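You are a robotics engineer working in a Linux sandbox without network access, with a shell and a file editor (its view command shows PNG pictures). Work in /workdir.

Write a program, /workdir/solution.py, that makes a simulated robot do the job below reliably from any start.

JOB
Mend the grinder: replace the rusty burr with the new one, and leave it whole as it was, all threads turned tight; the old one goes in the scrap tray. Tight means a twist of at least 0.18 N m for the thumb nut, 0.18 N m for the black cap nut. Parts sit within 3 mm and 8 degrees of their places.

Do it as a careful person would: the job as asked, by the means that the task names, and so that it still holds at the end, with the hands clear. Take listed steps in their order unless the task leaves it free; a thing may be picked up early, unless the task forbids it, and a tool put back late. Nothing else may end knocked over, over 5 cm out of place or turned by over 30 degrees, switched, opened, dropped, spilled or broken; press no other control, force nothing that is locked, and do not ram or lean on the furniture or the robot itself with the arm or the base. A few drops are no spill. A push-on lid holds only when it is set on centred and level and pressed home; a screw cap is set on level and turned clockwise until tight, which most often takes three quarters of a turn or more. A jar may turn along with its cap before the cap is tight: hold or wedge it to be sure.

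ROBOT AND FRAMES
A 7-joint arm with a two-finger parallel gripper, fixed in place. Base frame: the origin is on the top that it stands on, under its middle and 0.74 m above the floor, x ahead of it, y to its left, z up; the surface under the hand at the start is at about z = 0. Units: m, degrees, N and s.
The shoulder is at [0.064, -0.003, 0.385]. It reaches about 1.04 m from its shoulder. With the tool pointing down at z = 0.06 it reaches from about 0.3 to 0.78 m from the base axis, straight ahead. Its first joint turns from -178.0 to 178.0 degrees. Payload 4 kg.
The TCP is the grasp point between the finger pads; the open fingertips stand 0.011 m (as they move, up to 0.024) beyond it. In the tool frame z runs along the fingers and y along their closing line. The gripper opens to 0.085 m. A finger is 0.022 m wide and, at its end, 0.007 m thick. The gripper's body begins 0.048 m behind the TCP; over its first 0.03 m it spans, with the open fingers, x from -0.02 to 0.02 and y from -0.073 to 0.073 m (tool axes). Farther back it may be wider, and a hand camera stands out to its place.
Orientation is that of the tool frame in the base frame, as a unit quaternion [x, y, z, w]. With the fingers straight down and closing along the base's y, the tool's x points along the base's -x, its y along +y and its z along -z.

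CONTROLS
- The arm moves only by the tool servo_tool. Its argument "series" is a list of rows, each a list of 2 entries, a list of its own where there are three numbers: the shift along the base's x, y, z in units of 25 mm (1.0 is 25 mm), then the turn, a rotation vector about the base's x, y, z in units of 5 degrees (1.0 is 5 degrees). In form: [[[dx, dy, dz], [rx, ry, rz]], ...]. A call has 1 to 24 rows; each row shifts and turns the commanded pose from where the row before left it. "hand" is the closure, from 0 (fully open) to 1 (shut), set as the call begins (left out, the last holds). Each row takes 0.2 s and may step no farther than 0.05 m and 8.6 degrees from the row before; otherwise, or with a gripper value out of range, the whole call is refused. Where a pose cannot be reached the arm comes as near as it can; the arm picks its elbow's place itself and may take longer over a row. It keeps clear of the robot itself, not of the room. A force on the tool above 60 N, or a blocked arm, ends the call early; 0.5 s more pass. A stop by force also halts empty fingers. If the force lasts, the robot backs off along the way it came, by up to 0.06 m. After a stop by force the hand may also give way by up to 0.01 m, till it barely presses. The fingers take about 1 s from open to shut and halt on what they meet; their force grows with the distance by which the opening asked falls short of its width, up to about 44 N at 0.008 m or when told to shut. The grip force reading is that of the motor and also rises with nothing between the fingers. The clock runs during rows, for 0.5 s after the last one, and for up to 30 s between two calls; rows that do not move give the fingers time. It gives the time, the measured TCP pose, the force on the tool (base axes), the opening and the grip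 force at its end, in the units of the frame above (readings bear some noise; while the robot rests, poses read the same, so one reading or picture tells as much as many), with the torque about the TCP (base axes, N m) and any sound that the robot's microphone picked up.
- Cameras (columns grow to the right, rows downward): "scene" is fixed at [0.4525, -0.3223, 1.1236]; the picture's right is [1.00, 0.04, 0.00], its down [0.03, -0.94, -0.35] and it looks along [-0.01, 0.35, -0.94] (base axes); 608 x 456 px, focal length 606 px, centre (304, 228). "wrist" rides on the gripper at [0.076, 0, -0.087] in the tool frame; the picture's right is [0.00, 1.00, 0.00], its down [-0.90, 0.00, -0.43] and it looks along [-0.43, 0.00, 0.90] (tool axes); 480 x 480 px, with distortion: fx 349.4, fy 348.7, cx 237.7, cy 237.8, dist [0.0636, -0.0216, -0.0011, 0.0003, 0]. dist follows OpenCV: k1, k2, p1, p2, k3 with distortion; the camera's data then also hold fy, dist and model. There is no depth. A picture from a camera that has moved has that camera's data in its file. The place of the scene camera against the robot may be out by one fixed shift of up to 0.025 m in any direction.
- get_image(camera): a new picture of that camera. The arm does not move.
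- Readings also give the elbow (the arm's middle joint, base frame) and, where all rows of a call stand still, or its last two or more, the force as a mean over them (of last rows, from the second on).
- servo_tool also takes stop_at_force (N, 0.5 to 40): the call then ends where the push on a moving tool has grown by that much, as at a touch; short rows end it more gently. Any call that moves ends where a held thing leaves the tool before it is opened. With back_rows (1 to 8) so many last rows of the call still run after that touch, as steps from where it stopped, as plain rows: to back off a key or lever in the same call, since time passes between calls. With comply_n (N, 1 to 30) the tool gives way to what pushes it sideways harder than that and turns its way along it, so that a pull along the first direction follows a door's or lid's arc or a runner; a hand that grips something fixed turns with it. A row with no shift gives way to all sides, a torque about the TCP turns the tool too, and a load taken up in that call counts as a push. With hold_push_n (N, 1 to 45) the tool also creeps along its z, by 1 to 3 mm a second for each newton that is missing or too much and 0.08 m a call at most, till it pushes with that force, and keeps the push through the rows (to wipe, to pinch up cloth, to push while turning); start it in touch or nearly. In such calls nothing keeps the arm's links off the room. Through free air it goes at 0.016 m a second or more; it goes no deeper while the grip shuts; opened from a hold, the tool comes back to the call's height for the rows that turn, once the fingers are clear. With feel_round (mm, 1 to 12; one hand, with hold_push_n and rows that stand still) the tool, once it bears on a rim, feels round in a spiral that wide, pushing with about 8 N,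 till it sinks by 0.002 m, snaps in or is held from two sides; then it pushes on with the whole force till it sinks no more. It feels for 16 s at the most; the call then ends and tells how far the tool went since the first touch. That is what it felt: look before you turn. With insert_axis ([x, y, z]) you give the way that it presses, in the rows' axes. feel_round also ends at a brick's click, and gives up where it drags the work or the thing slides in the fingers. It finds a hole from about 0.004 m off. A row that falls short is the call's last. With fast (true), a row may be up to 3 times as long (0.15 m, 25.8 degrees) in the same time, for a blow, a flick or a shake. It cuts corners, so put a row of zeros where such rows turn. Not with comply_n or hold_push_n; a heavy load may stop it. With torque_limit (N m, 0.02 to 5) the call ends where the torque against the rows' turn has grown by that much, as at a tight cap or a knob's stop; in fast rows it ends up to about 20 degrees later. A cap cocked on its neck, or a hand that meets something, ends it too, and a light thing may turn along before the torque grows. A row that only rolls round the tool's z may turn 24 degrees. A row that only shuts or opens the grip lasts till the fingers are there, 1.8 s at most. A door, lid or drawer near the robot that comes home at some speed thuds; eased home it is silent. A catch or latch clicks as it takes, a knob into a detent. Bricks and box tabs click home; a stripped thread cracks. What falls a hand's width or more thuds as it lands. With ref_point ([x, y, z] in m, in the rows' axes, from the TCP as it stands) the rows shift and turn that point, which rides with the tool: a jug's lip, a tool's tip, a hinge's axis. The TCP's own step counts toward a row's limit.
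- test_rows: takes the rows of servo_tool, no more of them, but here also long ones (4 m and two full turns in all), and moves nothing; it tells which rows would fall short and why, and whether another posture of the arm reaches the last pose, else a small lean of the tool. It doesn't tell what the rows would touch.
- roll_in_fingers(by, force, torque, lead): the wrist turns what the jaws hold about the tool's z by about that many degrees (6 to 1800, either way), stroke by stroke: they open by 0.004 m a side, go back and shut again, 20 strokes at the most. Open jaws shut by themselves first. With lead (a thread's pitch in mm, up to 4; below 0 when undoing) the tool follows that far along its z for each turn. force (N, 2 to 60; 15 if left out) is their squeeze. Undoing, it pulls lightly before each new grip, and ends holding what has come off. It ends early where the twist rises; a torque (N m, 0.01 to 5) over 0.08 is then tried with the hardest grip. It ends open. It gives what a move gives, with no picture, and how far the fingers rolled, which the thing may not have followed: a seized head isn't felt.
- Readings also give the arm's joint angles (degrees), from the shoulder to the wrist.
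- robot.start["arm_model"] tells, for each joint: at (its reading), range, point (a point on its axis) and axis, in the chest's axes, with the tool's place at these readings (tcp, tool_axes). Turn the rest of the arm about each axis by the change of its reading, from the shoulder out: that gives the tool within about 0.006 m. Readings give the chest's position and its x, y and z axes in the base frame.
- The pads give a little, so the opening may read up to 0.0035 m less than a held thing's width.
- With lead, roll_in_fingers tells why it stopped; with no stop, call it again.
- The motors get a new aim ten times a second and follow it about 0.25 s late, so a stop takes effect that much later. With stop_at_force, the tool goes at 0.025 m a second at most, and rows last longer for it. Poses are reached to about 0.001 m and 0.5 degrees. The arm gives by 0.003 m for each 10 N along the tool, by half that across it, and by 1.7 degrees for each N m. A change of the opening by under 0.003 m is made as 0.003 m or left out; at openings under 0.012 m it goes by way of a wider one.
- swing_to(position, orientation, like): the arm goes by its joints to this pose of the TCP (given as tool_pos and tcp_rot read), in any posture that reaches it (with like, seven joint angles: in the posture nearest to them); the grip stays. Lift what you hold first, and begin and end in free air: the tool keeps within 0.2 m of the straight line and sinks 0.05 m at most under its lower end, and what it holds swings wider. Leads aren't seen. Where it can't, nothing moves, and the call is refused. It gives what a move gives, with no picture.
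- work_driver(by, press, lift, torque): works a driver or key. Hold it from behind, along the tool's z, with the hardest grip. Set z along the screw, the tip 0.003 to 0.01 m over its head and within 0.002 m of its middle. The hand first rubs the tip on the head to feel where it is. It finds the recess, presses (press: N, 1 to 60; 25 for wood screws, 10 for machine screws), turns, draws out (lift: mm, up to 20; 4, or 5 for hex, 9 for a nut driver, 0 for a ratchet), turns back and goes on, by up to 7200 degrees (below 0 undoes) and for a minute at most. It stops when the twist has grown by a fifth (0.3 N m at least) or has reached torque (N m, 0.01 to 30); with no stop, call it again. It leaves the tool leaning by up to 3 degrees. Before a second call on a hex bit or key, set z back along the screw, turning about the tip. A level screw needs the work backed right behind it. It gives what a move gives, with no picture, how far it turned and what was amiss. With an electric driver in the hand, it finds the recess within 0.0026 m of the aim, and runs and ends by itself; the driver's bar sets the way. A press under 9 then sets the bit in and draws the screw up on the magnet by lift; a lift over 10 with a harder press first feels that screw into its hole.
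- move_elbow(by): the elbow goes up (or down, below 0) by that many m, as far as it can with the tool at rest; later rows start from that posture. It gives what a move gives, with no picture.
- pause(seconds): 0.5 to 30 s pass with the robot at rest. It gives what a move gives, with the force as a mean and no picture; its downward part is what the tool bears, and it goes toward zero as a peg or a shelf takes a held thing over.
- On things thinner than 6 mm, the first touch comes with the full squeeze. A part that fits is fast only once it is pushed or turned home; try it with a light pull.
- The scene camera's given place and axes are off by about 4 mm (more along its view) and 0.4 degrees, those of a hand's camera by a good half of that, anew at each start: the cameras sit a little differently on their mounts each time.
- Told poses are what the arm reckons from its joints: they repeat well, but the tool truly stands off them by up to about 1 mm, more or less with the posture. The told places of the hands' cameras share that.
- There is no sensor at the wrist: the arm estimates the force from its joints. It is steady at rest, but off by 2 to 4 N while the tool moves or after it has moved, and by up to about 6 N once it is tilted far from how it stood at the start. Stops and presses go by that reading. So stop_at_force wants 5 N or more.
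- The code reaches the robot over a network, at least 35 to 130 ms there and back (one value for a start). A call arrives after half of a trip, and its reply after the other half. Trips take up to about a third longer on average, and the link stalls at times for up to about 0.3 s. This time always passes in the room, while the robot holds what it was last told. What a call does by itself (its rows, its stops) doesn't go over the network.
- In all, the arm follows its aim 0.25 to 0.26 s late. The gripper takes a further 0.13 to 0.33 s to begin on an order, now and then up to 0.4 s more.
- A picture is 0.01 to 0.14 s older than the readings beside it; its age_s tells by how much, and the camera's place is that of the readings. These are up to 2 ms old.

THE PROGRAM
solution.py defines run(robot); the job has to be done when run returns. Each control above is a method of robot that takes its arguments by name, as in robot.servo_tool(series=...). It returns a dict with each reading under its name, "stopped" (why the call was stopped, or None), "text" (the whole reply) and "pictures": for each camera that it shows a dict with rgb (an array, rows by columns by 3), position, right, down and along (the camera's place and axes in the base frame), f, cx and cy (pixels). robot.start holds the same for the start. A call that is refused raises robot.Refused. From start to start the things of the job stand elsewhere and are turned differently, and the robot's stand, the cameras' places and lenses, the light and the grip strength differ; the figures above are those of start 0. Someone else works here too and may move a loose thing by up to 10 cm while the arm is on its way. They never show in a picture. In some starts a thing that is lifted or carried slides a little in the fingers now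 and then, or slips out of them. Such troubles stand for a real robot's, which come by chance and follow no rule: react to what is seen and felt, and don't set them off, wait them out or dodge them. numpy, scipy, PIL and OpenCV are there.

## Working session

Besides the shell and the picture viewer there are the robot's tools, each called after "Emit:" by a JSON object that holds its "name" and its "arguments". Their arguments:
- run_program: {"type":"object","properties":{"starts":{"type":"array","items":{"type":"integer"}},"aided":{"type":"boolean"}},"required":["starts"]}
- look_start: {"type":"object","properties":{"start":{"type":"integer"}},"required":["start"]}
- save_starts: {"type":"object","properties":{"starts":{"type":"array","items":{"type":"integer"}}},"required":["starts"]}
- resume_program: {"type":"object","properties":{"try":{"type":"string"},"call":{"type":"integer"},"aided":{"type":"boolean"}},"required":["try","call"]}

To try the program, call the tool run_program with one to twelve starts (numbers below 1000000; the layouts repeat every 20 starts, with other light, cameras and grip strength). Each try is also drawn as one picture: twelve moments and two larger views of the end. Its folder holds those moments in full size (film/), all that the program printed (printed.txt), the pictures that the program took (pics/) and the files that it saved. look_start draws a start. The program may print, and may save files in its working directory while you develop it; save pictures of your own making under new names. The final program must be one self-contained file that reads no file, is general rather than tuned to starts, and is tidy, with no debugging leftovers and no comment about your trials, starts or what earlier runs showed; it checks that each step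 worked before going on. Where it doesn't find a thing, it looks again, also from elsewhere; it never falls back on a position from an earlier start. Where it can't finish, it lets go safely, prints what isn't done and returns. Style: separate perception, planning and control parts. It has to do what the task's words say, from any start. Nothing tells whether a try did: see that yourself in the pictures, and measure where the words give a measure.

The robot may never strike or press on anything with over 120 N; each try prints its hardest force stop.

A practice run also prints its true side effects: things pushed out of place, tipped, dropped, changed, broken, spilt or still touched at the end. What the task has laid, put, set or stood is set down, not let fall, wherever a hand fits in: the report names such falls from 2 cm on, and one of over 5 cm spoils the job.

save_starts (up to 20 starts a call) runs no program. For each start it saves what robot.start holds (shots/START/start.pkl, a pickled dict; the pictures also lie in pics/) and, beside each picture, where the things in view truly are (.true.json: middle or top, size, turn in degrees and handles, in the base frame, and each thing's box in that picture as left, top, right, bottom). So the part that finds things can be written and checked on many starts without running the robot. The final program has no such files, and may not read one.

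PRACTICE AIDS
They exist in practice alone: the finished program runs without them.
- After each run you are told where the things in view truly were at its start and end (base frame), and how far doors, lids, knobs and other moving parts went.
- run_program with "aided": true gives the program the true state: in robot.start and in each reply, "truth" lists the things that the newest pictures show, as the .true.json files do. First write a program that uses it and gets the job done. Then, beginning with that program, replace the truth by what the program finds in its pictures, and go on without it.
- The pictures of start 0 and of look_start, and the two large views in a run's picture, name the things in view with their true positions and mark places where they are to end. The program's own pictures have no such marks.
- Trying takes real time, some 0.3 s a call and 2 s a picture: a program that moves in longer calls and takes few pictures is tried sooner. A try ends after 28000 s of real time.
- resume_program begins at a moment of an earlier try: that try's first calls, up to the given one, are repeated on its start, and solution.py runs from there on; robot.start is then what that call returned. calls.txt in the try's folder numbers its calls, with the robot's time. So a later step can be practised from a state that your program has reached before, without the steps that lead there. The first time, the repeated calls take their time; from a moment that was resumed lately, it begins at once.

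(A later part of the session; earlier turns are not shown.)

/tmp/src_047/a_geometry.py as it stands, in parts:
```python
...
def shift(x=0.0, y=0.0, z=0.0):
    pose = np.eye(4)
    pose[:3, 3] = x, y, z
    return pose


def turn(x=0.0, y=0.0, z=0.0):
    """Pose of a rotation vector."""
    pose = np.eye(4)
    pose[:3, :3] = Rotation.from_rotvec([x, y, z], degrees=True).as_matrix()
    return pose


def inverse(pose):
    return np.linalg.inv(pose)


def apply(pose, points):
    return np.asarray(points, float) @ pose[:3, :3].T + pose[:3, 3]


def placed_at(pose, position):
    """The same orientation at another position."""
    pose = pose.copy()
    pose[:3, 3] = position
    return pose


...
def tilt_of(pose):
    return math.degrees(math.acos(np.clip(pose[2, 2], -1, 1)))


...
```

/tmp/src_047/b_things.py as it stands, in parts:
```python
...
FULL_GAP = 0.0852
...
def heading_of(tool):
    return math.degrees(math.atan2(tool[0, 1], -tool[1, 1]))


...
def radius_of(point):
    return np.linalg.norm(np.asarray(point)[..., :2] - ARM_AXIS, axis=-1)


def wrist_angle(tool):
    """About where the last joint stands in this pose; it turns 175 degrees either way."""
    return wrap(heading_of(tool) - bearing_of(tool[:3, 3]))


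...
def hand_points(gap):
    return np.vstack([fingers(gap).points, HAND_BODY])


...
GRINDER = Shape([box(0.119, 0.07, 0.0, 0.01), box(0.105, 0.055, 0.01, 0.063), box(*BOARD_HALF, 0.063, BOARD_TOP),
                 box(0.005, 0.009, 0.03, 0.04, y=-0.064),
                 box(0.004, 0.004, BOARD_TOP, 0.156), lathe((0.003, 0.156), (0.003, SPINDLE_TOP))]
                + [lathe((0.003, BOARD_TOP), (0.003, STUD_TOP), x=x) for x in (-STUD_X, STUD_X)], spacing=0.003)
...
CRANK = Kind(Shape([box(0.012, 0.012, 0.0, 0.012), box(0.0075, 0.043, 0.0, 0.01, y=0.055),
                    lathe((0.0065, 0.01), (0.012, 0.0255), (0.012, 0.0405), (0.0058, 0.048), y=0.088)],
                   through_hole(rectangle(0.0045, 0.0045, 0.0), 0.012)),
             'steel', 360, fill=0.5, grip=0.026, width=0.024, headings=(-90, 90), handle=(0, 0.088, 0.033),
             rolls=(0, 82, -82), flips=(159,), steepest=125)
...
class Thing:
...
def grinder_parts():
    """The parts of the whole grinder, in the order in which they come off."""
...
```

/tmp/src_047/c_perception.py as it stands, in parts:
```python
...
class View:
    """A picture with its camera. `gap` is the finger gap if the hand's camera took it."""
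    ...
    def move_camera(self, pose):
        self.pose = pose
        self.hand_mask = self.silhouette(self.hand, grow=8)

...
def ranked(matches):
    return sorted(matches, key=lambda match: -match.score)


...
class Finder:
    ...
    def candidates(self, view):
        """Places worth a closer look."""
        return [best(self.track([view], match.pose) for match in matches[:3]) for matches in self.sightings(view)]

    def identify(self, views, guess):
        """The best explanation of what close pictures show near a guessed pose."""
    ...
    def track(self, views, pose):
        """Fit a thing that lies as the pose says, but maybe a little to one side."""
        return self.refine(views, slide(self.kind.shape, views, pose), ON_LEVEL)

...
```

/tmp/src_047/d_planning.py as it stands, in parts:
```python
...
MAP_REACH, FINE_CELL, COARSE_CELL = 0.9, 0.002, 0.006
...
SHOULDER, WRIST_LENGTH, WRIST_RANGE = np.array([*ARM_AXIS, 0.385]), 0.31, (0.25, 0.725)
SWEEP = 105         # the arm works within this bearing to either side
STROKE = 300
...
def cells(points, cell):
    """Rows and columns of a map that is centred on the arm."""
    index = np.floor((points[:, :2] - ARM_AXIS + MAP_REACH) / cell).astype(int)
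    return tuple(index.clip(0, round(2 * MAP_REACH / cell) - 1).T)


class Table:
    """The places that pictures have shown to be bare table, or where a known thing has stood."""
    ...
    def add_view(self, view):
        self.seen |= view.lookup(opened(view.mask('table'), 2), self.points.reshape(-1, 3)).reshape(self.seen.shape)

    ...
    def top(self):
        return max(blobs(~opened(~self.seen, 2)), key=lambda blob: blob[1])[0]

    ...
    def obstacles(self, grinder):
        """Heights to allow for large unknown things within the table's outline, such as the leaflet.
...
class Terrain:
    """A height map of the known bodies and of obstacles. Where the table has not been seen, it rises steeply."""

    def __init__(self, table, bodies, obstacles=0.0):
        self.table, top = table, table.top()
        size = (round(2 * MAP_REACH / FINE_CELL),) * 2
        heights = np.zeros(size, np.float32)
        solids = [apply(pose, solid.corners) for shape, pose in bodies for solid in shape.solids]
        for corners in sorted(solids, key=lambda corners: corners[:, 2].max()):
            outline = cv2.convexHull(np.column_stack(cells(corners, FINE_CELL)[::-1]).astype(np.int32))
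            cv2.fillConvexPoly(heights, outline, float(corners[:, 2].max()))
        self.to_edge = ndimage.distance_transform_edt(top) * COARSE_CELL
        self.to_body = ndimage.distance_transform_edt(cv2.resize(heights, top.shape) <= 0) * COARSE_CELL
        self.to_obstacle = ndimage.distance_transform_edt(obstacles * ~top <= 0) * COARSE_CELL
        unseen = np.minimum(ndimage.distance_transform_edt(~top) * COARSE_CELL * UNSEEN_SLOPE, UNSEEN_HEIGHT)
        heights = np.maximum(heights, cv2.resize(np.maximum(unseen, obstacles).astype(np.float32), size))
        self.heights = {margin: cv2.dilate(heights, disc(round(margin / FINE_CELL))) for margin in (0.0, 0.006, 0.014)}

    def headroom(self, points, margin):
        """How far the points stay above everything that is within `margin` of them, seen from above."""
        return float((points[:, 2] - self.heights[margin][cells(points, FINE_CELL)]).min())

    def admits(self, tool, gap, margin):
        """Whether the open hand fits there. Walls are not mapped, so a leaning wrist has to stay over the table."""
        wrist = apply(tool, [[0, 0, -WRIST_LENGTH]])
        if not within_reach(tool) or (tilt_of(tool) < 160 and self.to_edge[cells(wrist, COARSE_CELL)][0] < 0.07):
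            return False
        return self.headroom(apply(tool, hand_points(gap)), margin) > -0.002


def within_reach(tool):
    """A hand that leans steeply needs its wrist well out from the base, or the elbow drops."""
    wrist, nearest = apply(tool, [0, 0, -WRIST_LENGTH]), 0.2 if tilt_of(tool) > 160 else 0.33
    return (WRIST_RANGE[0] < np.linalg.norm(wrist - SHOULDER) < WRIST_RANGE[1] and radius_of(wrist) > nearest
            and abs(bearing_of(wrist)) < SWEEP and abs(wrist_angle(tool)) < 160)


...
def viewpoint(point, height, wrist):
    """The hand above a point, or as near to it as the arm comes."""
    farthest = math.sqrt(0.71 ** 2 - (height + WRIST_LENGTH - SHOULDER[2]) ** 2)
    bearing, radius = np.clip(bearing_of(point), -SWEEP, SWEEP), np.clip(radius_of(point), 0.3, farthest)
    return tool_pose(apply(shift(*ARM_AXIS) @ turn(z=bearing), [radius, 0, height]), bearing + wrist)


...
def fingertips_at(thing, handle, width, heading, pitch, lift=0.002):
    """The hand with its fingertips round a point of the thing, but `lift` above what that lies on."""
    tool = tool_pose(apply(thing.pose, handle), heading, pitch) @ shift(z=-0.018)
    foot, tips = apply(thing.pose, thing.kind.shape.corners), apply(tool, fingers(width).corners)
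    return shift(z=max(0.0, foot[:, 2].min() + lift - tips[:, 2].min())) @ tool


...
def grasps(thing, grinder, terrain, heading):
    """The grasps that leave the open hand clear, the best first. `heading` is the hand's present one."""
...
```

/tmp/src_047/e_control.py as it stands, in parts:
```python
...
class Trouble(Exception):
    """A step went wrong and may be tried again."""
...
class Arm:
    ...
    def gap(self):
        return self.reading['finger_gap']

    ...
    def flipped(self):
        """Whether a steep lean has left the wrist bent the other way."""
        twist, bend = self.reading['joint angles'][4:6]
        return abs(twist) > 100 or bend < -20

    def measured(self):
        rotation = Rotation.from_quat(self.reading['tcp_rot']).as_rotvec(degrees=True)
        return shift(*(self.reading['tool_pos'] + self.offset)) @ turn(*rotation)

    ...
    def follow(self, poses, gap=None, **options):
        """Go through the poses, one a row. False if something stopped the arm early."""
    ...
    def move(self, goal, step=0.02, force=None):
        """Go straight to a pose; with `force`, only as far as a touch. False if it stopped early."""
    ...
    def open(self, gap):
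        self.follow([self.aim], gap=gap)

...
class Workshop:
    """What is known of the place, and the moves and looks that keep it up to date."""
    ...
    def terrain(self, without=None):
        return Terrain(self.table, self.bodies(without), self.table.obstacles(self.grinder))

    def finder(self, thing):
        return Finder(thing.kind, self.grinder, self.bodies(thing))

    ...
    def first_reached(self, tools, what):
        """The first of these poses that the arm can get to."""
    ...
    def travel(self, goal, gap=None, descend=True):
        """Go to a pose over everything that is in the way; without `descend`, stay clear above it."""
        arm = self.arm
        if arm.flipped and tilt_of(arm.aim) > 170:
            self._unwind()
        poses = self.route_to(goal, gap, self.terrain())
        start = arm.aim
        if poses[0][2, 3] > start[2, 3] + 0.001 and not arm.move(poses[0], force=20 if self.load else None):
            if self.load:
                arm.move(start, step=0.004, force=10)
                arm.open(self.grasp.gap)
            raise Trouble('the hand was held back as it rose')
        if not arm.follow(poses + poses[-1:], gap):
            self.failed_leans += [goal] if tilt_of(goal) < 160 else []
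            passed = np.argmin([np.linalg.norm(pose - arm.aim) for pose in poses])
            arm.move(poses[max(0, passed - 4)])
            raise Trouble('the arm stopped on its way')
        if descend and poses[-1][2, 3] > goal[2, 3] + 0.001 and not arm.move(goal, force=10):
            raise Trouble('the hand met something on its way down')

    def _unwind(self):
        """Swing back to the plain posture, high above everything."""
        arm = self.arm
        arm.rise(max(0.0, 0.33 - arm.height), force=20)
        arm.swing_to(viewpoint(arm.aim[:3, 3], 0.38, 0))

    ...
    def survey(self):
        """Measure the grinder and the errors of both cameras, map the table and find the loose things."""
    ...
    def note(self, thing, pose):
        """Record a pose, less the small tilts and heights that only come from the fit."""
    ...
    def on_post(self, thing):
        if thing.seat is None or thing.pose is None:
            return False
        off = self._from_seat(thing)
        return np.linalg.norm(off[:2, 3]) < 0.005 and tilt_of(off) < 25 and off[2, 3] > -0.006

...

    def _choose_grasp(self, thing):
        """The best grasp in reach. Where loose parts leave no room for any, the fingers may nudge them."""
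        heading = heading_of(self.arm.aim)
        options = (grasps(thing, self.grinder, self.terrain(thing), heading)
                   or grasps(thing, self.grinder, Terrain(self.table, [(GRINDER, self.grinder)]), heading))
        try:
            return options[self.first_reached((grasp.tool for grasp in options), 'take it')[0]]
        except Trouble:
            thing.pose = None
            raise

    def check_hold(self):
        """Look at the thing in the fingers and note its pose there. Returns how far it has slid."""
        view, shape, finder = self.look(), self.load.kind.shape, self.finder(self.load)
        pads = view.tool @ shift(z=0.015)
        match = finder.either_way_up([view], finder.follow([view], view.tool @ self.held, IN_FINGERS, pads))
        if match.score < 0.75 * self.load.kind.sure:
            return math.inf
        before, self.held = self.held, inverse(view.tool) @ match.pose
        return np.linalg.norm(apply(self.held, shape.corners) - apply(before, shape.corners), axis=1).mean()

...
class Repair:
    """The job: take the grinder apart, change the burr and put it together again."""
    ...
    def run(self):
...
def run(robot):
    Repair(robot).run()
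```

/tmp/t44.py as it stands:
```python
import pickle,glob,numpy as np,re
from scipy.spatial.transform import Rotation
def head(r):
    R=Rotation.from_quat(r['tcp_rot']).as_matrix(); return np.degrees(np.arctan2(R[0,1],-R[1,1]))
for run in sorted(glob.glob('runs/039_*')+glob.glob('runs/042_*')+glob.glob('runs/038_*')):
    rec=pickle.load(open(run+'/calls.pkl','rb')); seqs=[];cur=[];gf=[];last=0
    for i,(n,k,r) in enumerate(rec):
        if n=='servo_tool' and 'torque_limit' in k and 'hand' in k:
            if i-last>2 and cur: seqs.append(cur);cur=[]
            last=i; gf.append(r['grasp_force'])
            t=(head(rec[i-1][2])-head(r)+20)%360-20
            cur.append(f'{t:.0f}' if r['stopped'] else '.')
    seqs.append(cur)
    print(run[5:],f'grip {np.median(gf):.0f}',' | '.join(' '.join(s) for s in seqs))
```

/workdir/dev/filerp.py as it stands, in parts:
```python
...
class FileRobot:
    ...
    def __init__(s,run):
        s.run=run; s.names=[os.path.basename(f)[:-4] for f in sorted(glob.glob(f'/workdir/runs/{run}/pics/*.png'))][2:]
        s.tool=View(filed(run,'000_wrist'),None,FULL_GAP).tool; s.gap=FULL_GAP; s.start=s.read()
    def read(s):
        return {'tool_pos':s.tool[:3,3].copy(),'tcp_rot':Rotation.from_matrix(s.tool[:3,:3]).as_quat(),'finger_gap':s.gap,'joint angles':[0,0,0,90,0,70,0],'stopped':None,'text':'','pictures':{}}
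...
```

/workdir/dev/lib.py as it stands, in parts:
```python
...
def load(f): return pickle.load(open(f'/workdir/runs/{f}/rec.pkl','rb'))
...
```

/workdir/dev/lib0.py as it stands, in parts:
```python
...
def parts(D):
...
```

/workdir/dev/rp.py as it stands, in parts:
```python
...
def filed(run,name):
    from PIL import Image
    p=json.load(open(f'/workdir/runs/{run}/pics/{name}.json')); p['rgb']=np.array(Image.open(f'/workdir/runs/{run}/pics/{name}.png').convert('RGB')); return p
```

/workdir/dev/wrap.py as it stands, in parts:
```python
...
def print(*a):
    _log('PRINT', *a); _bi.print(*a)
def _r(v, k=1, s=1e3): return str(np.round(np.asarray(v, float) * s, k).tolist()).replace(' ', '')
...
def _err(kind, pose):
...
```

View /tmp/m213.png

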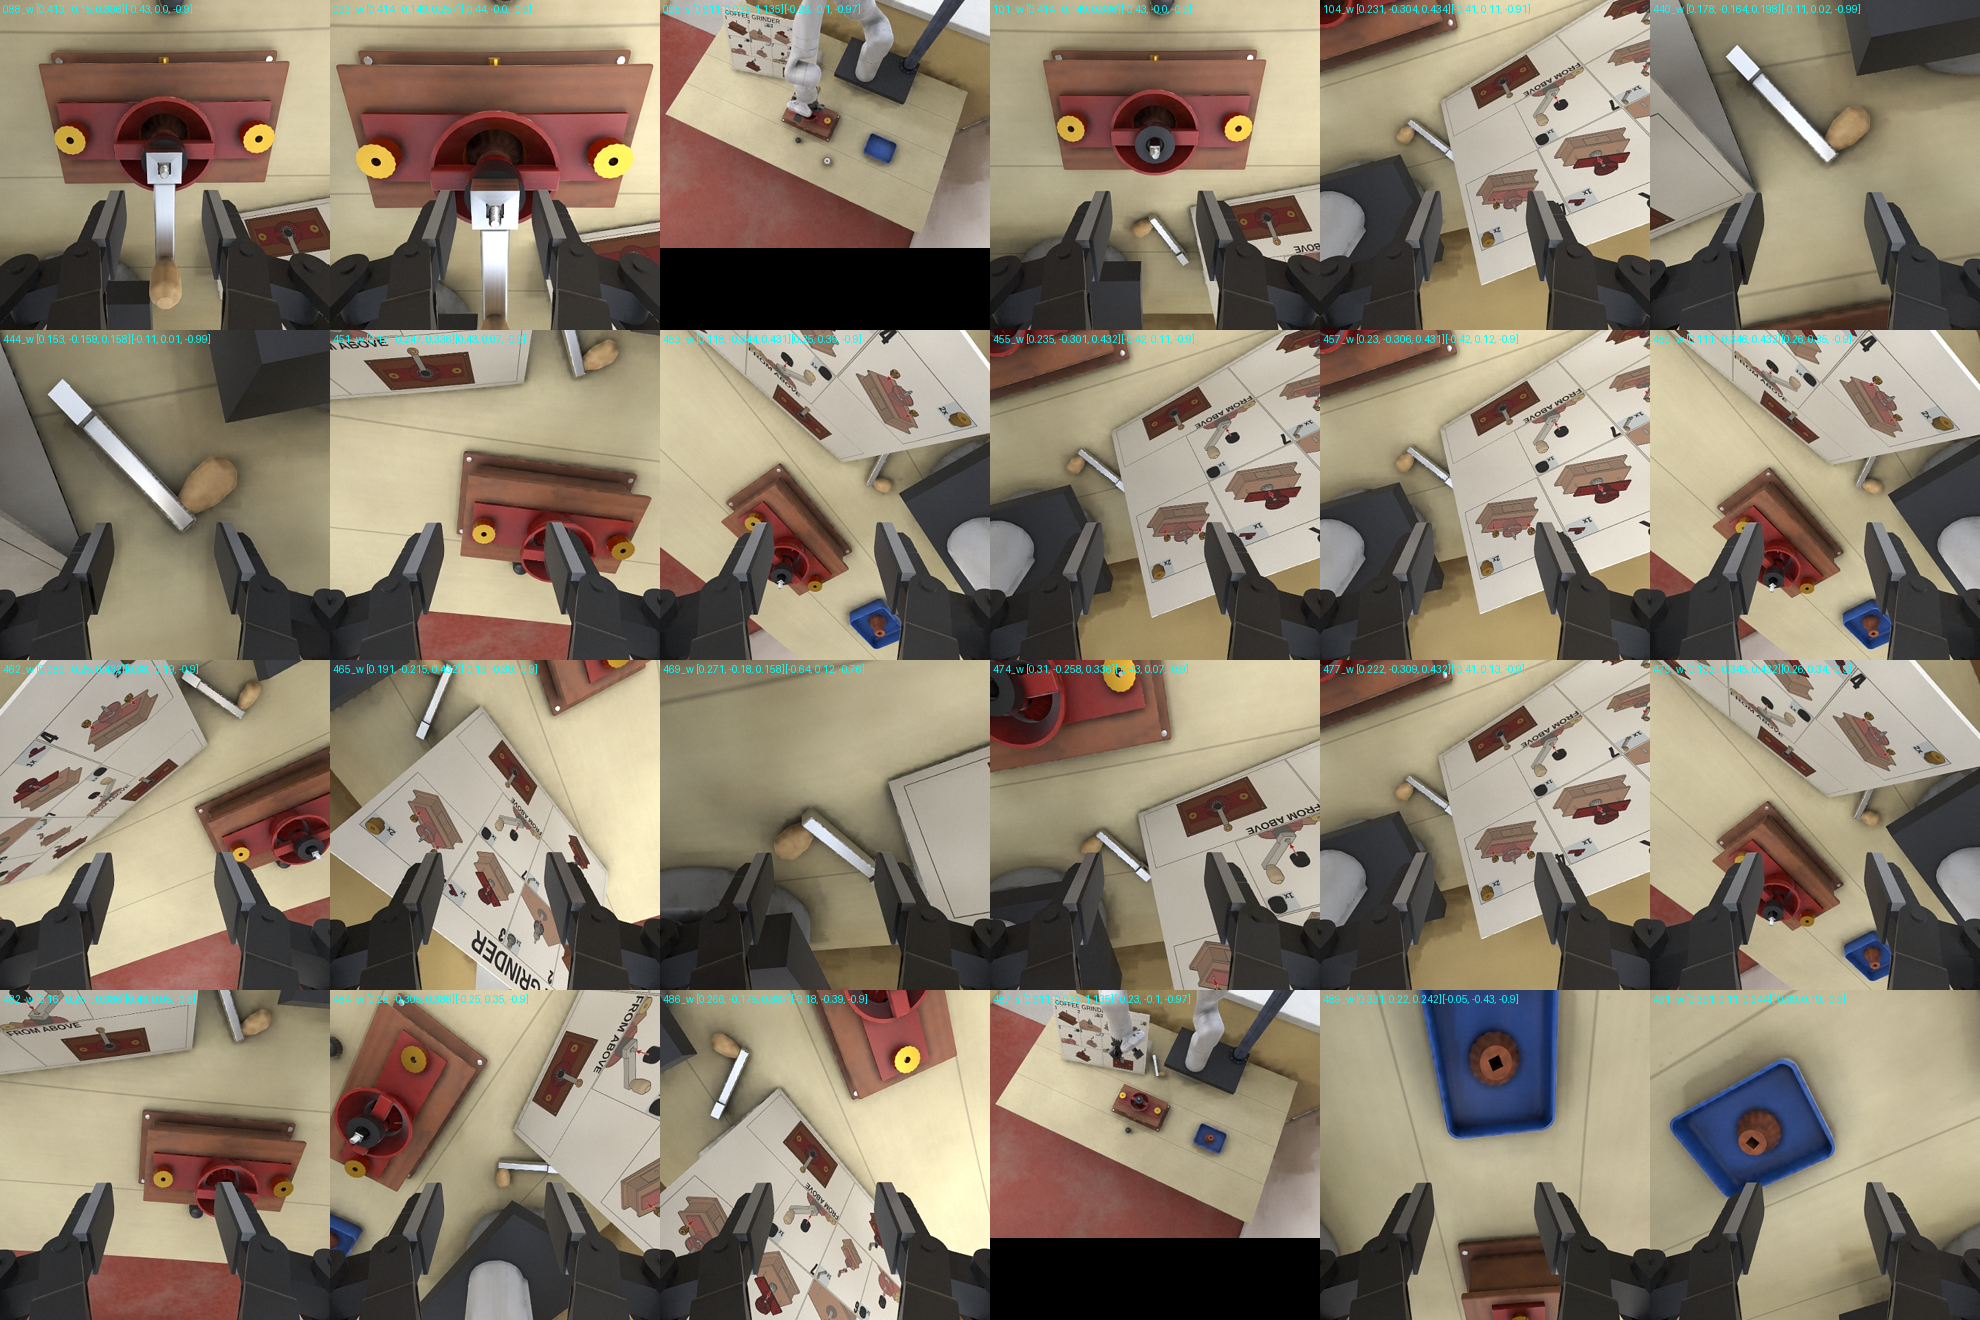

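```bash
cd /workdir; cat > dev/t43.py <<'E'
import sys
__name__='x'
exec(open('/workdir/dev/filerp.py').read())
run_='047_start213'
shop=Workshop(FileRobot(run_)); shop.survey()
names=[os.path.basename(f)[:-4] for f in sorted(glob.glob(f'/workdir/runs/{run_}/pics/*.png'))]
def V(n,gap=0.045):
    v=View(filed(run_,f'{n:03d}_wrist'),shop.wrist_tint,gap); v.move_camera(v.pose@shop.wrist_error); return v
cap,crank=shop.parts[:2]; cap.pose=shift(0.46,-0.159,0); crank.pose=None
for n in names[8:]:
    if 'wrist' in n and int(n[:3])<440: shop.table.add_view(V(int(n[:3]),0.05))
def show(t,m): _bi.print(t,round(m.score,2),_err(CRANK,m.pose),'origin',_r(m.pose[:3,3]),'knob',_r(apply(m.pose,CRANK.handle)),'low',_r(apply(m.pose,CRANK.shape.corners)[:,2].min()))
F=shop.finder(crank); c=ranked(F.candidates(V(101)))[0]; show('cand',c)
m=F.identify([V(104),V(106)],c.pose); show('id2',m)
m=F.identify([V(104),V(106),V(109),V(112)],c.pose); show('id4',m)
shop.note(crank,m.pose)
def grs(k=8):
    G=grasps(crank,shop.grinder,shop.terrain(crank),0); _bi.print(len(G),'grasps')
    for g in G[:k]: _bi.print('   ',_r(g.tool[:3,3],0),'head',round(heading_of(g.tool)),'tilt',round(180-tilt_of(g.tool)),'wrist',round(wrist_angle(g.tool)),'re',g.regrasps,'gap',round(g.gap,3),'cost',round(g.cost,2))
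grs()
for n in (440,444):
    v=V(n,0.04); _bi.print('tool',_r(v.tool[:3,3],0),round(heading_of(v.tool)),round(180-tilt_of(v.tool)))
    m=F.track([v],crank.pose); show(n,m); shop.note(crank,m.pose); grs(4)
m=F.identify([V(440,.04),V(444,.04)],crank.pose); show('id close',m); shop.note(crank,m.pose); grs()
pickle.dump(m.pose,open('/tmp/crank213.pkl','wb'))
m=F.identify([V(n) for n in (457,459,462,465)],crank.pose); show('id 2nd',m)
m2=F.track([V(469,.04)],m.pose); show(469,m2)
m=F.identify([V(n) for n in (477,479)],crank.pose); show('id 3rd',m)
m=F.identify([V(n) for n in (494,496)],crank.pose); show('id 4th',m)
E
python dev/t43.py 2>&1 | cut -c1-220
```

```text
cand 0.26 at [122.0,-177.0,15.0] yaw -37 tilt 82.0 origin [75.9,-197.0,11.9] knob [155.3,-147.0,16.5] low -0.0
id2 0.34 at [119.0,-186.0,24.0] yaw -58 tilt 69.6 origin [69.5,-189.7,15.0] knob [160.6,-170.1,27.1] low 3.6
id4 0.37 at [118.0,-185.0,25.0] yaw -57 tilt 59.0 origin [69.8,-191.8,13.9] knob [159.3,-167.1,28.2] low 3.2
2 grasps
    [170.0,-162.0,43.0] head 170 tilt 32 wrist -134 re 3 gap 0.054 cost 4.22
    [170.0,-162.0,43.0] head 170 tilt 32 wrist -134 re 3 gap 0.054 cost 4.4
tool [197.0,-167.0,85.0] 170 32
440 0.36 at [119.0,-186.0,25.0] yaw -57 tilt 58.9 origin [70.6,-192.8,13.8] knob [160.2,-168.3,28.2] low 3.2
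2 grasps
    [171.0,-163.0,43.0] head 170 tilt 32 wrist -134 re 3 gap 0.054 cost 4.22
    [171.0,-163.0,43.0] head 170 tilt 32 wrist -134 re 3 gap 0.054 cost 4.4
tool [170.0,-163.0,44.0] 170 32
444 0.26 at [125.0,-192.0,25.0] yaw -56 tilt 59.0 origin [77.1,-199.2,13.8] knob [166.4,-173.5,28.2] low 3.2
12 grasps
    [171.0,-165.0,46.0] head 180 tilt 15 wrist -124 re 3 gap 0.058 cost 3.78
    [171.0,-165.0,46.0] head 180 tilt 15 wrist -124 re 3 gap 0.058 cost 3.96
    [172.0,-168.0,46.0] head -10 tilt 15 wrist 46 re 3 gap 0.053 cost 3.96
    [171.0,-165.0,46.0] head 0 tilt 15 wrist 56 re 3 gap 0.058 cost 4.02
id close 0.51 at [102.0,-159.0,15.0] yaw -56 tilt 82.0 origin [79.0,-203.5,11.9] knob [133.9,-127.3,16.4] low 0.0
0 grasps
id 2nd 0.59 at [101.0,-159.0,15.0] yaw -57 tilt 82.0 origin [77.1,-202.8,11.9] knob [133.1,-127.4,16.4] low 0.0
469 0.72 at [103.0,-158.0,15.0] yaw -58 tilt 82.1 origin [77.6,-201.6,11.9] knob [135.3,-127.5,16.4] low 0.0
id 3rd 0.46 at [101.0,-159.0,15.0] yaw -58 tilt 82.0 origin [76.6,-202.6,11.9] knob [133.6,-128.0,16.4] low -0.0
id 4th 0.48 at [101.0,-159.0,15.0] yaw -58 tilt 82.0 origin [76.6,-202.5,11.9] knob [133.5,-127.8,16.4] low -0.0
```

```bash
cd /workdir; python - <<'E'
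s=open('dev/t43.py').read()
s=s[:s.index("F=shop.finder(crank)")]+'''
for n in names[8:]:
    if 'wrist' in n and int(n[:3])>=440: shop.table.add_view(V(int(n[:3]),0.05))
shop.note(crank,pickle.load(open('/tmp/crank213.pkl','rb')))
shop.parts[-1].pose=shift(0.34,0.2,0.004); shop.new_burr.pose=shop.grinder@shop.new_burr.seat
pickle.dump((shop.table.seen,shop.grinder,crank.pose),open('/tmp/s213.pkl','wb'))
for name,T in (('full',shop.terrain(crank)),('fallback',Terrain(shop.table,[(GRINDER,shop.grinder)]))):
  for failed in ([],[np.eye(4)]):
    crank.failed_grasps=failed
    G=grasps(crank,shop.grinder,T,0); _bi.print(name,len(G),'grasps')
    for g in G[:14]: _bi.print('   ',_r(g.tool[:3,3],0),'head',round(heading_of(g.tool)),'tilt',round(180-tilt_of(g.tool)),'wrist at',_r(apply(g.tool,[0,0,-WRIST_LENGTH]),0),'re',g.regrasps,'gap',round(g.gap,3),'cost',round(g.cost,2),'room in full',round(1e3*shop.terrain(crank).headroom(apply(g.tool,hand_points(g.gap)),0.0)))
T=shop.terrain(crank); H=T.heights[0.0]
a,b=cells(np.array([[-0.1,-0.5,0],[0.5,0.1,0]]),FINE_CELL)
im=cv2.applyColorMap(np.clip(H[a[0]:a[1],b[0]:b[1]]*800,0,255).astype(np.uint8),cv2.COLORMAP_TURBO)
r,c=cells(apply(crank.pose,CRANK.shape.points),FINE_CELL); im[r-a[0],c-b[0]]=255
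cv2.imwrite('/tmp/h.png',cv2.resize(im,None,fx=3,fy=3,interpolation=0))
'''
open('dev/t44.py','w').write(s)
E
python dev/t44.py | cut -c1-200
```

```text
full 0 grasps
full 0 grasps
fallback 1 grasps
    [151.0,-133.0,32.0] head -160 tilt 55 wrist at [390.0,-46.0,210.0] re 3 gap 0.066 cost 4.21 room in full -11
fallback 1 grasps
    [151.0,-133.0,32.0] head -160 tilt 55 wrist at [390.0,-46.0,210.0] re 3 gap 0.066 cost 4.21 room in full -11
```

View /tmp/h.png

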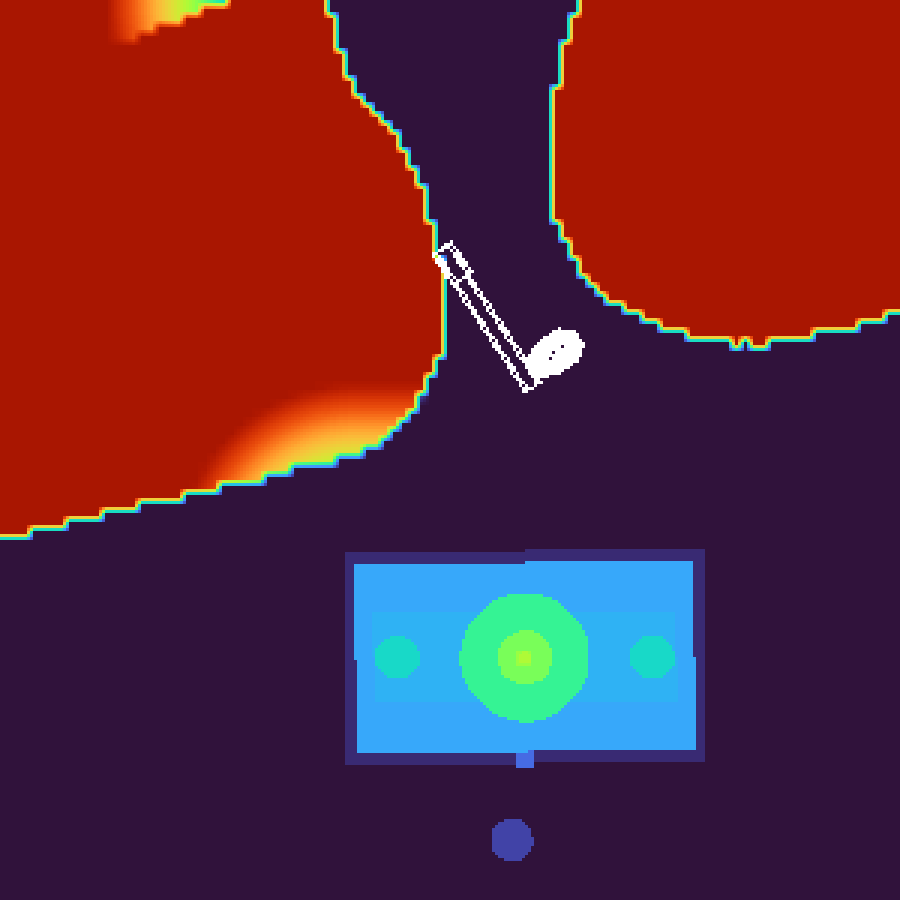

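View /workdir/runs/047_start213/pics/487_scene.png

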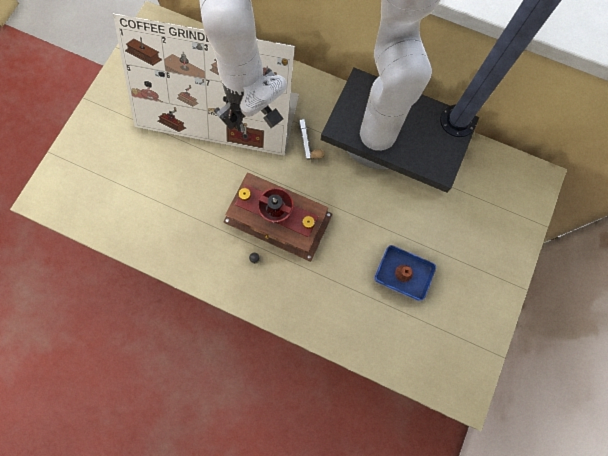

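```bash
cd /workdir; cat > dev/t45.py <<'E'
exec(open('/workdir/dev/lib.py').read())
seen,G,P=pickle.load(open('/tmp/s213.pkl','rb'))
table=Table(); table.seen=seen
parts=grinder_parts(); bodies=[(GRINDER,G)]+[(p.kind.shape,G@p.seat) for p in parts[2:]]
T=Terrain(table,bodies,table.obstacles(G)); T0=Terrain(table,bodies)
thing=Thing('crank',CRANK,pose=P)
for pt in [CRANK.handle,(0,0.09,0.005),(0,0.075,0.005),(0,0.06,0.005),(0,0.045,0.005)]:
    ok=[]
    for heading in range(0,360,10):
        axes=inverse(P)@shift(*apply(P,pt))@turn(z=heading)
        x,y,_=apply(inverse(axes),CRANK.shape.points).T; across=y[np.abs(x)<0.013]
        handle,width=apply(axes,[0,(across.min()+across.max())/2,0]),np.ptp(across)
        if width>0.06: continue
        for pitch in (-38,-27,-19,-15,0,15,19,32,43,55):
            tool=fingertips_at(thing,handle,width,heading,pitch)
            h=[t.headroom(apply(tool,hand_points(width+0.012)),0.0) for t in (T,T0)]
            w=apply(tool,[0,0,-WRIST_LENGTH])
            if h[1]>-0.002 and radius_of(w)>0.24: ok.append(f'h{heading} p{pitch} w{width*1e3:.0f} r{radius_of(w)*1e3:.0f}'+(' FULL' if h[0]>-0.002 else '')+(' REACH' if within_reach(tool) else ''))
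    print(pt,len(ok),'; '.join(ok))
E
python dev/t45.py
```

```text
(0, 0.088, 0.033) 40 h10 p55 w59 r265; h20 p43 w54 r252; h20 p55 w54 r288; h30 p43 w50 r273; h30 p55 w50 r311; h40 p32 w50 r252; h40 p43 w50 r293; h40 p55 w50 r332; h50 p32 w51 r268; h50 p43 w51 r311; h60 p32 w51 r283; h70 p32 w48 r295; h80 p19 w40 r241; h80 p32 w40 r304; h90 p19 w35 r246 REACH; h90 p32 w35 r311; h100 p19 w29 r250; h100 p32 w29 r316; h110 p19 w27 r253; h110 p32 w27 r320; h110 p43 w27 r370; h120 p19 w25 r254; h120 p32 w25 r321; h120 p43 w25 r371; h120 p55 w25 r416; h190 p32 w59 r271 FULL; h190 p43 w59 r313 FULL; h200 p32 w54 r253 FULL; h200 p43 w54 r294 FULL; h210 p-38 w50 r255; h210 p43 w50 r273 FULL; h220 p-38 w50 r275; h220 p43 w50 r251 FULL; h220 p55 w50 r288 FULL; h230 p-27 w51 r248; h230 p55 w51 r264; h290 p-19 w27 r253 REACH; h300 p-38 w25 r349 REACH; h300 p-27 w25 r296; h300 p-19 w25 r254 REACH
(0, 0.09, 0.005) 41 h10 p55 w52 r253; h20 p43 w51 r244; h20 p55 w51 r281; h30 p43 w50 r270; h30 p55 w50 r307; h40 p32 w50 r253; h40 p43 w50 r294; h40 p55 w50 r333; h50 p32 w51 r273; h50 p43 w51 r316; h60 p32 w51 r292; h70 p19 w47 r248 REACH; h80 p15 w41 r240; h80 p19 w41 r260 REACH; h90 p15 w39 r248 REACH; h90 p19 w39 r269 REACH; h100 p15 w53 r252; h100 p19 w53 r274; h150 p15 w56 r257 REACH; h150 p19 w56 r277 REACH; h160 p15 w49 r248 REACH; h160 p19 w49 r268 REACH; h160 p32 w49 r330; h160 p43 w49 r377 REACH; h170 p19 w48 r256 REACH; h170 p32 w48 r316; h180 p19 w51 r242 FULL; h180 p32 w51 r299 FULL; h190 p32 w52 r280 FULL; h200 p32 w51 r259 FULL; h200 p43 w51 r301 FULL; h210 p-38 w50 r252; h210 p43 w50 r276 FULL; h220 p-38 w50 r275; h220 p43 w50 r251 FULL; h220 p55 w50 r287 FULL; h230 p55 w51 r259; h330 p-19 w56 r277 REACH; h330 p-15 w56 r257 REACH; h340 p-19 w49 r268 REACH; h340 p-15 w49 r248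 REACH
(0, 0.075, 0.005) 27 h10 p55 w59 r266; h20 p43 w55 r257; h20 p55 w55 r294; h30 p32 w51 r242; h30 p43 w51 r282; h30 p55 w51 r321; h40 p32 w49 r264; h40 p43 w49 r306; h50 p32 w44 r286; h60 p19 w36 r248 REACH; h70 p15 w33 r242; h70 p19 w33 r261 REACH; h80 p15 w42 r249 REACH; h80 p19 w42 r269 REACH; h90 p15 w52 r254 REACH; h90 p19 w52 r275 REACH; h190 p32 w59 r270 FULL; h190 p43 w59 r313 FULL; h200 p-38 w55 r240; h200 p32 w55 r249 FULL; h200 p43 w55 r290 FULL; h210 p-38 w51 r264; h210 p43 w51 r265 FULL; h210 p55 w51 r302 FULL; h220 p-27 w49 r245; h220 p55 w49 r275; h230 p55 w44 r248
(0, 0.06, 0.005) 17 h20 p43 w56 r270; h50 p19 w20 r248 REACH; h60 p15 w26 r241; h60 p19 w26 r259 REACH; h70 p15 w32 r249 REACH; h70 p19 w32 r268 REACH; h80 p15 w41 r255 REACH; h80 p19 w41 r275 REACH; h90 p15 w58 r259 REACH; h90 p19 w58 r281 REACH; h200 p-38 w56 r253; h200 p43 w56 r279 FULL; h210 p-27 w14 r248; h210 p43 w14 r265 FULL; h210 p55 w14 r300 FULL; h220 p55 w15 r272 FULL; h230 p55 w20 r242
(0, 0.045, 0.005) 20 h10 p-27 w24 r249; h10 p43 w24 r271; h30 p-38 w14 r240 FULL; h40 p19 w14 r245 REACH; h50 p19 w19 r257 REACH; h60 p15 w25 r248 REACH; h60 p19 w25 r267 REACH; h70 p15 w33 r255 REACH; h70 p19 w33 r275 REACH; h80 p15 w43 r261 REACH; h80 p19 w43 r282 REACH; h190 p-38 w24 r255; h190 p32 w24 r267; h190 p43 w24 r306; h200 p-27 w18 r241; h200 p32 w18 r245; h200 p43 w18 r281; h210 p43 w14 r255 FULL; h210 p55 w14 r289 FULL; h220 p55 w14 r259 FULL
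```

```bash
cd /workdir; python - <<'E'
p='src/d_planning.py'; s=open(p).read()
s=s.replace("""SWEEP = 105 ""","""WRIST_OUT, WRIST_CRAMPED = 0.33, 0.28   # how far a leaning hand keeps its wrist from the base: as a rule, at least
SWEEP = 105 """)
s=s.replace("""    def __init__(self, table, bodies, obstacles=0.0):
        self.table, top = table, table.top()
""","""    def __init__(self, table, bodies, obstacles=0.0, wrist_out=WRIST_OUT):
        self.table, self.wrist_out, top = table, wrist_out, table.top()
""")
s=s.replace("""        if not within_reach(tool) or (tilt_of(tool) < 160 and self.to_edge[cells(wrist, COARSE_CELL)][0] < 0.07):
            return False
        return self.headroom(apply(tool, hand_points(gap)), margin) > -0.002
""","""        if tilt_of(tool) < 160 and self.to_edge[cells(wrist, COARSE_CELL)][0] < 0.07:
            return False
        return within_reach(tool, self.wrist_out) and self.headroom(apply(tool, hand_points(gap)), margin) > -0.002
""")
s=s.replace("def within_reach(tool):","def within_reach(tool, wrist_out=WRIST_OUT):").replace("0.2 if tilt_of(tool) > 160 else 0.33","0.2 if tilt_of(tool) > 160 else wrist_out")
open(p,'w').write(s)

p='src/e_control.py'; s=open(p).read()
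old=s[s.index("    def _choose_grasp(self, thing):"):s.index("    def check_hold(self):")]
new='''    def _choose_grasp(self, thing):
        """The best grasp in reach."""
        for terrain in self._room_round(thing):
            options = grasps(thing, self.grinder, terrain, heading_of(self.arm.aim))
            with contextlib.suppress(Trouble):
                return options[self.first_reached((grasp.tool for grasp in options), 'take it')[0]]
        thing.pose = None
        raise Trouble('no way to take it')

    def _room_round(self, thing):
        """Maps that leave the hand ever more room: it may nudge loose parts, crowd the arm, pass close by obstacles."""
        yield self.terrain(thing)
        fixed = [(GRINDER, self.grinder)] + [(part.kind.shape, part.pose) for part in self.parts + [self.new_burr]
                                             if part is not thing and self.on_post(part)]
        for obstacles in (self.table.obstacles(self.grinder), 0.0):
            for wrist_out in (WRIST_OUT, WRIST_CRAMPED):
                yield Terrain(self.table, fixed, obstacles, wrist_out)

'''
s=s.replace(old,new)
old=s[s.index("        if not arm.follow(poses + poses[-1:], gap):"):s.index("    def _unwind(self):")]
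new='''        arrived = arm.follow(poses + poses[-1:], gap)
        if arrived and (not descend or poses[-1][2, 3] < goal[2, 3] + 0.001 or arm.move(goal, force=10)):
            return
        self.failed_leans += [goal] if tilt_of(goal) < 160 else []
        passed = np.argmin([np.linalg.norm(pose - arm.aim) for pose in poses])
        arm.move(poses[-1 if arrived else max(0, passed - 4)])
        raise Trouble('the hand met something on its way down' if arrived else 'the arm stopped on its way')

'''
s=s.replace(old,new)
open(p,'w').write(s)
E
cat > dev/resume2.py <<'E'


# ---- resume harness: the survey is replayed from a run's pictures ----
import glob as _glob, json as _json, os as _os
from PIL import Image as _Image
def _filed(run, name):
    p = _json.load(open(f'/workdir/runs/{run}/pics/{name}.json')); p['rgb'] = np.array(_Image.open(f'/workdir/runs/{run}/pics/{name}.png').convert('RGB')); return p
class _FileRobot:
    class Refused(Exception): pass
    def __init__(s, run):
        s.run = run; s.names = [_os.path.basename(f)[:-4] for f in sorted(_glob.glob(f'/workdir/runs/{run}/pics/*.png'))][2:]
        s.tool = View(_filed(run, '000_wrist'), None, FULL_GAP).tool; s.start = s.read()
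    def read(s):
        return {'tool_pos': s.tool[:3, 3].copy(), 'tcp_rot': Rotation.from_matrix(s.tool[:3, :3]).as_quat(), 'finger_gap': FULL_GAP, 'joint angles': [0, 0, 0, 90, 0, 70, 0], 'stopped': None, 'text': '', 'pictures': {}}
    def servo_tool(s, series, **k):
        for d, r in series: s.tool = placed_at(turn(*np.array(r) * 5) @ s.tool, s.tool[:3, 3] + np.array(d) * 0.025)
        return s.read()
    def swing_to(s, position, orientation, like):
        s.tool = shift(*position) @ turn(*Rotation.from_quat(orientation).as_rotvec(degrees=True)); return s.read()
    def test_rows(s, **k): return s.read()
    def get_image(s, camera):
        p = _filed(s.run, s.names.pop(0)); r = s.read(); r['pictures'] = {camera: p}
        if camera == 'wrist': s.tool = View(p, None, FULL_GAP).tool
        return r
def _real_run(robot):
    global _LOG
    files = _FileRobot('047_start213'); job = Repair(files); shop = job.shop
    keep, _LOG = _LOG, None
    shop.survey()
    for n in files.names:
        if 'wrist' in n and int(n[:3]) < 436:
            v = View(_filed(files.run, n), shop.wrist_tint, 0.05); v.move_camera(v.pose @ shop.wrist_error); shop.table.add_view(v)
    _LOG = keep
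    cap, crank = shop.parts[:2]
    cap.pose = cap.last = shift(0.46, -0.159, 0); shop.parts[-1].pose = shift(0.34, 0.199, 0.004)
    shop.new_burr.pose = shop.grinder @ shop.new_burr.seat
    for nut in shop.parts[3:5]: nut.tight = True
    crank.pose = None
    F = shop.finder(crank)
    def V(n):
        v = View(_filed(files.run, f'{n:03d}_wrist'), shop.wrist_tint, 0.045); v.move_camera(v.pose @ shop.wrist_error); return v
    shop.note(crank, F.identify([V(104), V(106), V(109), V(112)], ranked(F.candidates(V(101)))[0].pose).pose)
    shop.robot = shop.arm.robot = robot; shop.arm.reading = robot.start; shop.arm.aim = shop.arm.measured()
    k = [n for n, _ in job.steps].index('fit the crank'); job.steps = job.steps[k:k + 1]
    job.run()
E
dev/mk.sh dev dev/resume2.py
```

```text
1988 solution.py
```

Emit:
{"name": "resume_program", "arguments": {"try": "047_start213", "call": 387, "aided": true}}

```text
start 213: the program ran to its end; ended at 1546 s after 290 calls; force stops 0; side effects: none; picture: runs/048_start213/film.png
truly, at the start (base frame, m): new burr middle [0.494, 0.004, 0.018], turned 77.0 degrees; grinder hopper middle [0.34, -0.15, 0.1], turned 90.0 degrees; black collar middle [0.34, -0.15, 0.137], turned 90.0 degrees; grinder crank middle [0.296, -0.15, 0.168], turned 180.0 degrees; thumb nut middle [0.34, -0.235, 0.087], turned 90.0 degrees; thumb nut middle [0.34, -0.065, 0.087], turned 90.0 degrees; black cap nut middle [0.34, -0.15, 0.167], turned 90.0 degrees; rusty burr middle [0.34, -0.15, 0.088], turned 90.0 degrees; bmill scrap top [0.34, 0.2, 0.004], turned 90.0 degrees
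truly, at the end (base frame, m): new burr middle [0.339, -0.15, 0.088], turned 90.0 degrees; grinder hopper middle [0.34, -0.151, 0.1], turned 90.0 degrees; black collar middle [0.34, -0.15, 0.137], turned 63.0 degrees; grinder crank middle [0.065, -0.196, 0.026], turned 60.0 degrees; thumb nut middle [0.34, -0.235, 0.087], turned -71.0 degrees; thumb nut middle [0.34, -0.065, 0.087], turned -86.0 degrees; black cap nut middle [0.46, -0.159, 0.011], turned -176.0 degrees; rusty burr middle [0.34, 0.199, 0.022], turned -161.0 degrees; bmill scrap top [0.34, 0.2, 0.004], turned 90.0 degrees; leaflet middle [0.128, -0.436, 0.133], turned 103.0 degrees
Trouble while trying to fit the crank: the fingers did not close on it.
Trouble while trying to fit the crank: no way to take it.
Trouble while trying to fit the crank: no way to take it.
Trouble while trying to fit the crank: it slipped out of the fingers.
Stopped: the crank was not found. Not done: fit the crank.
```

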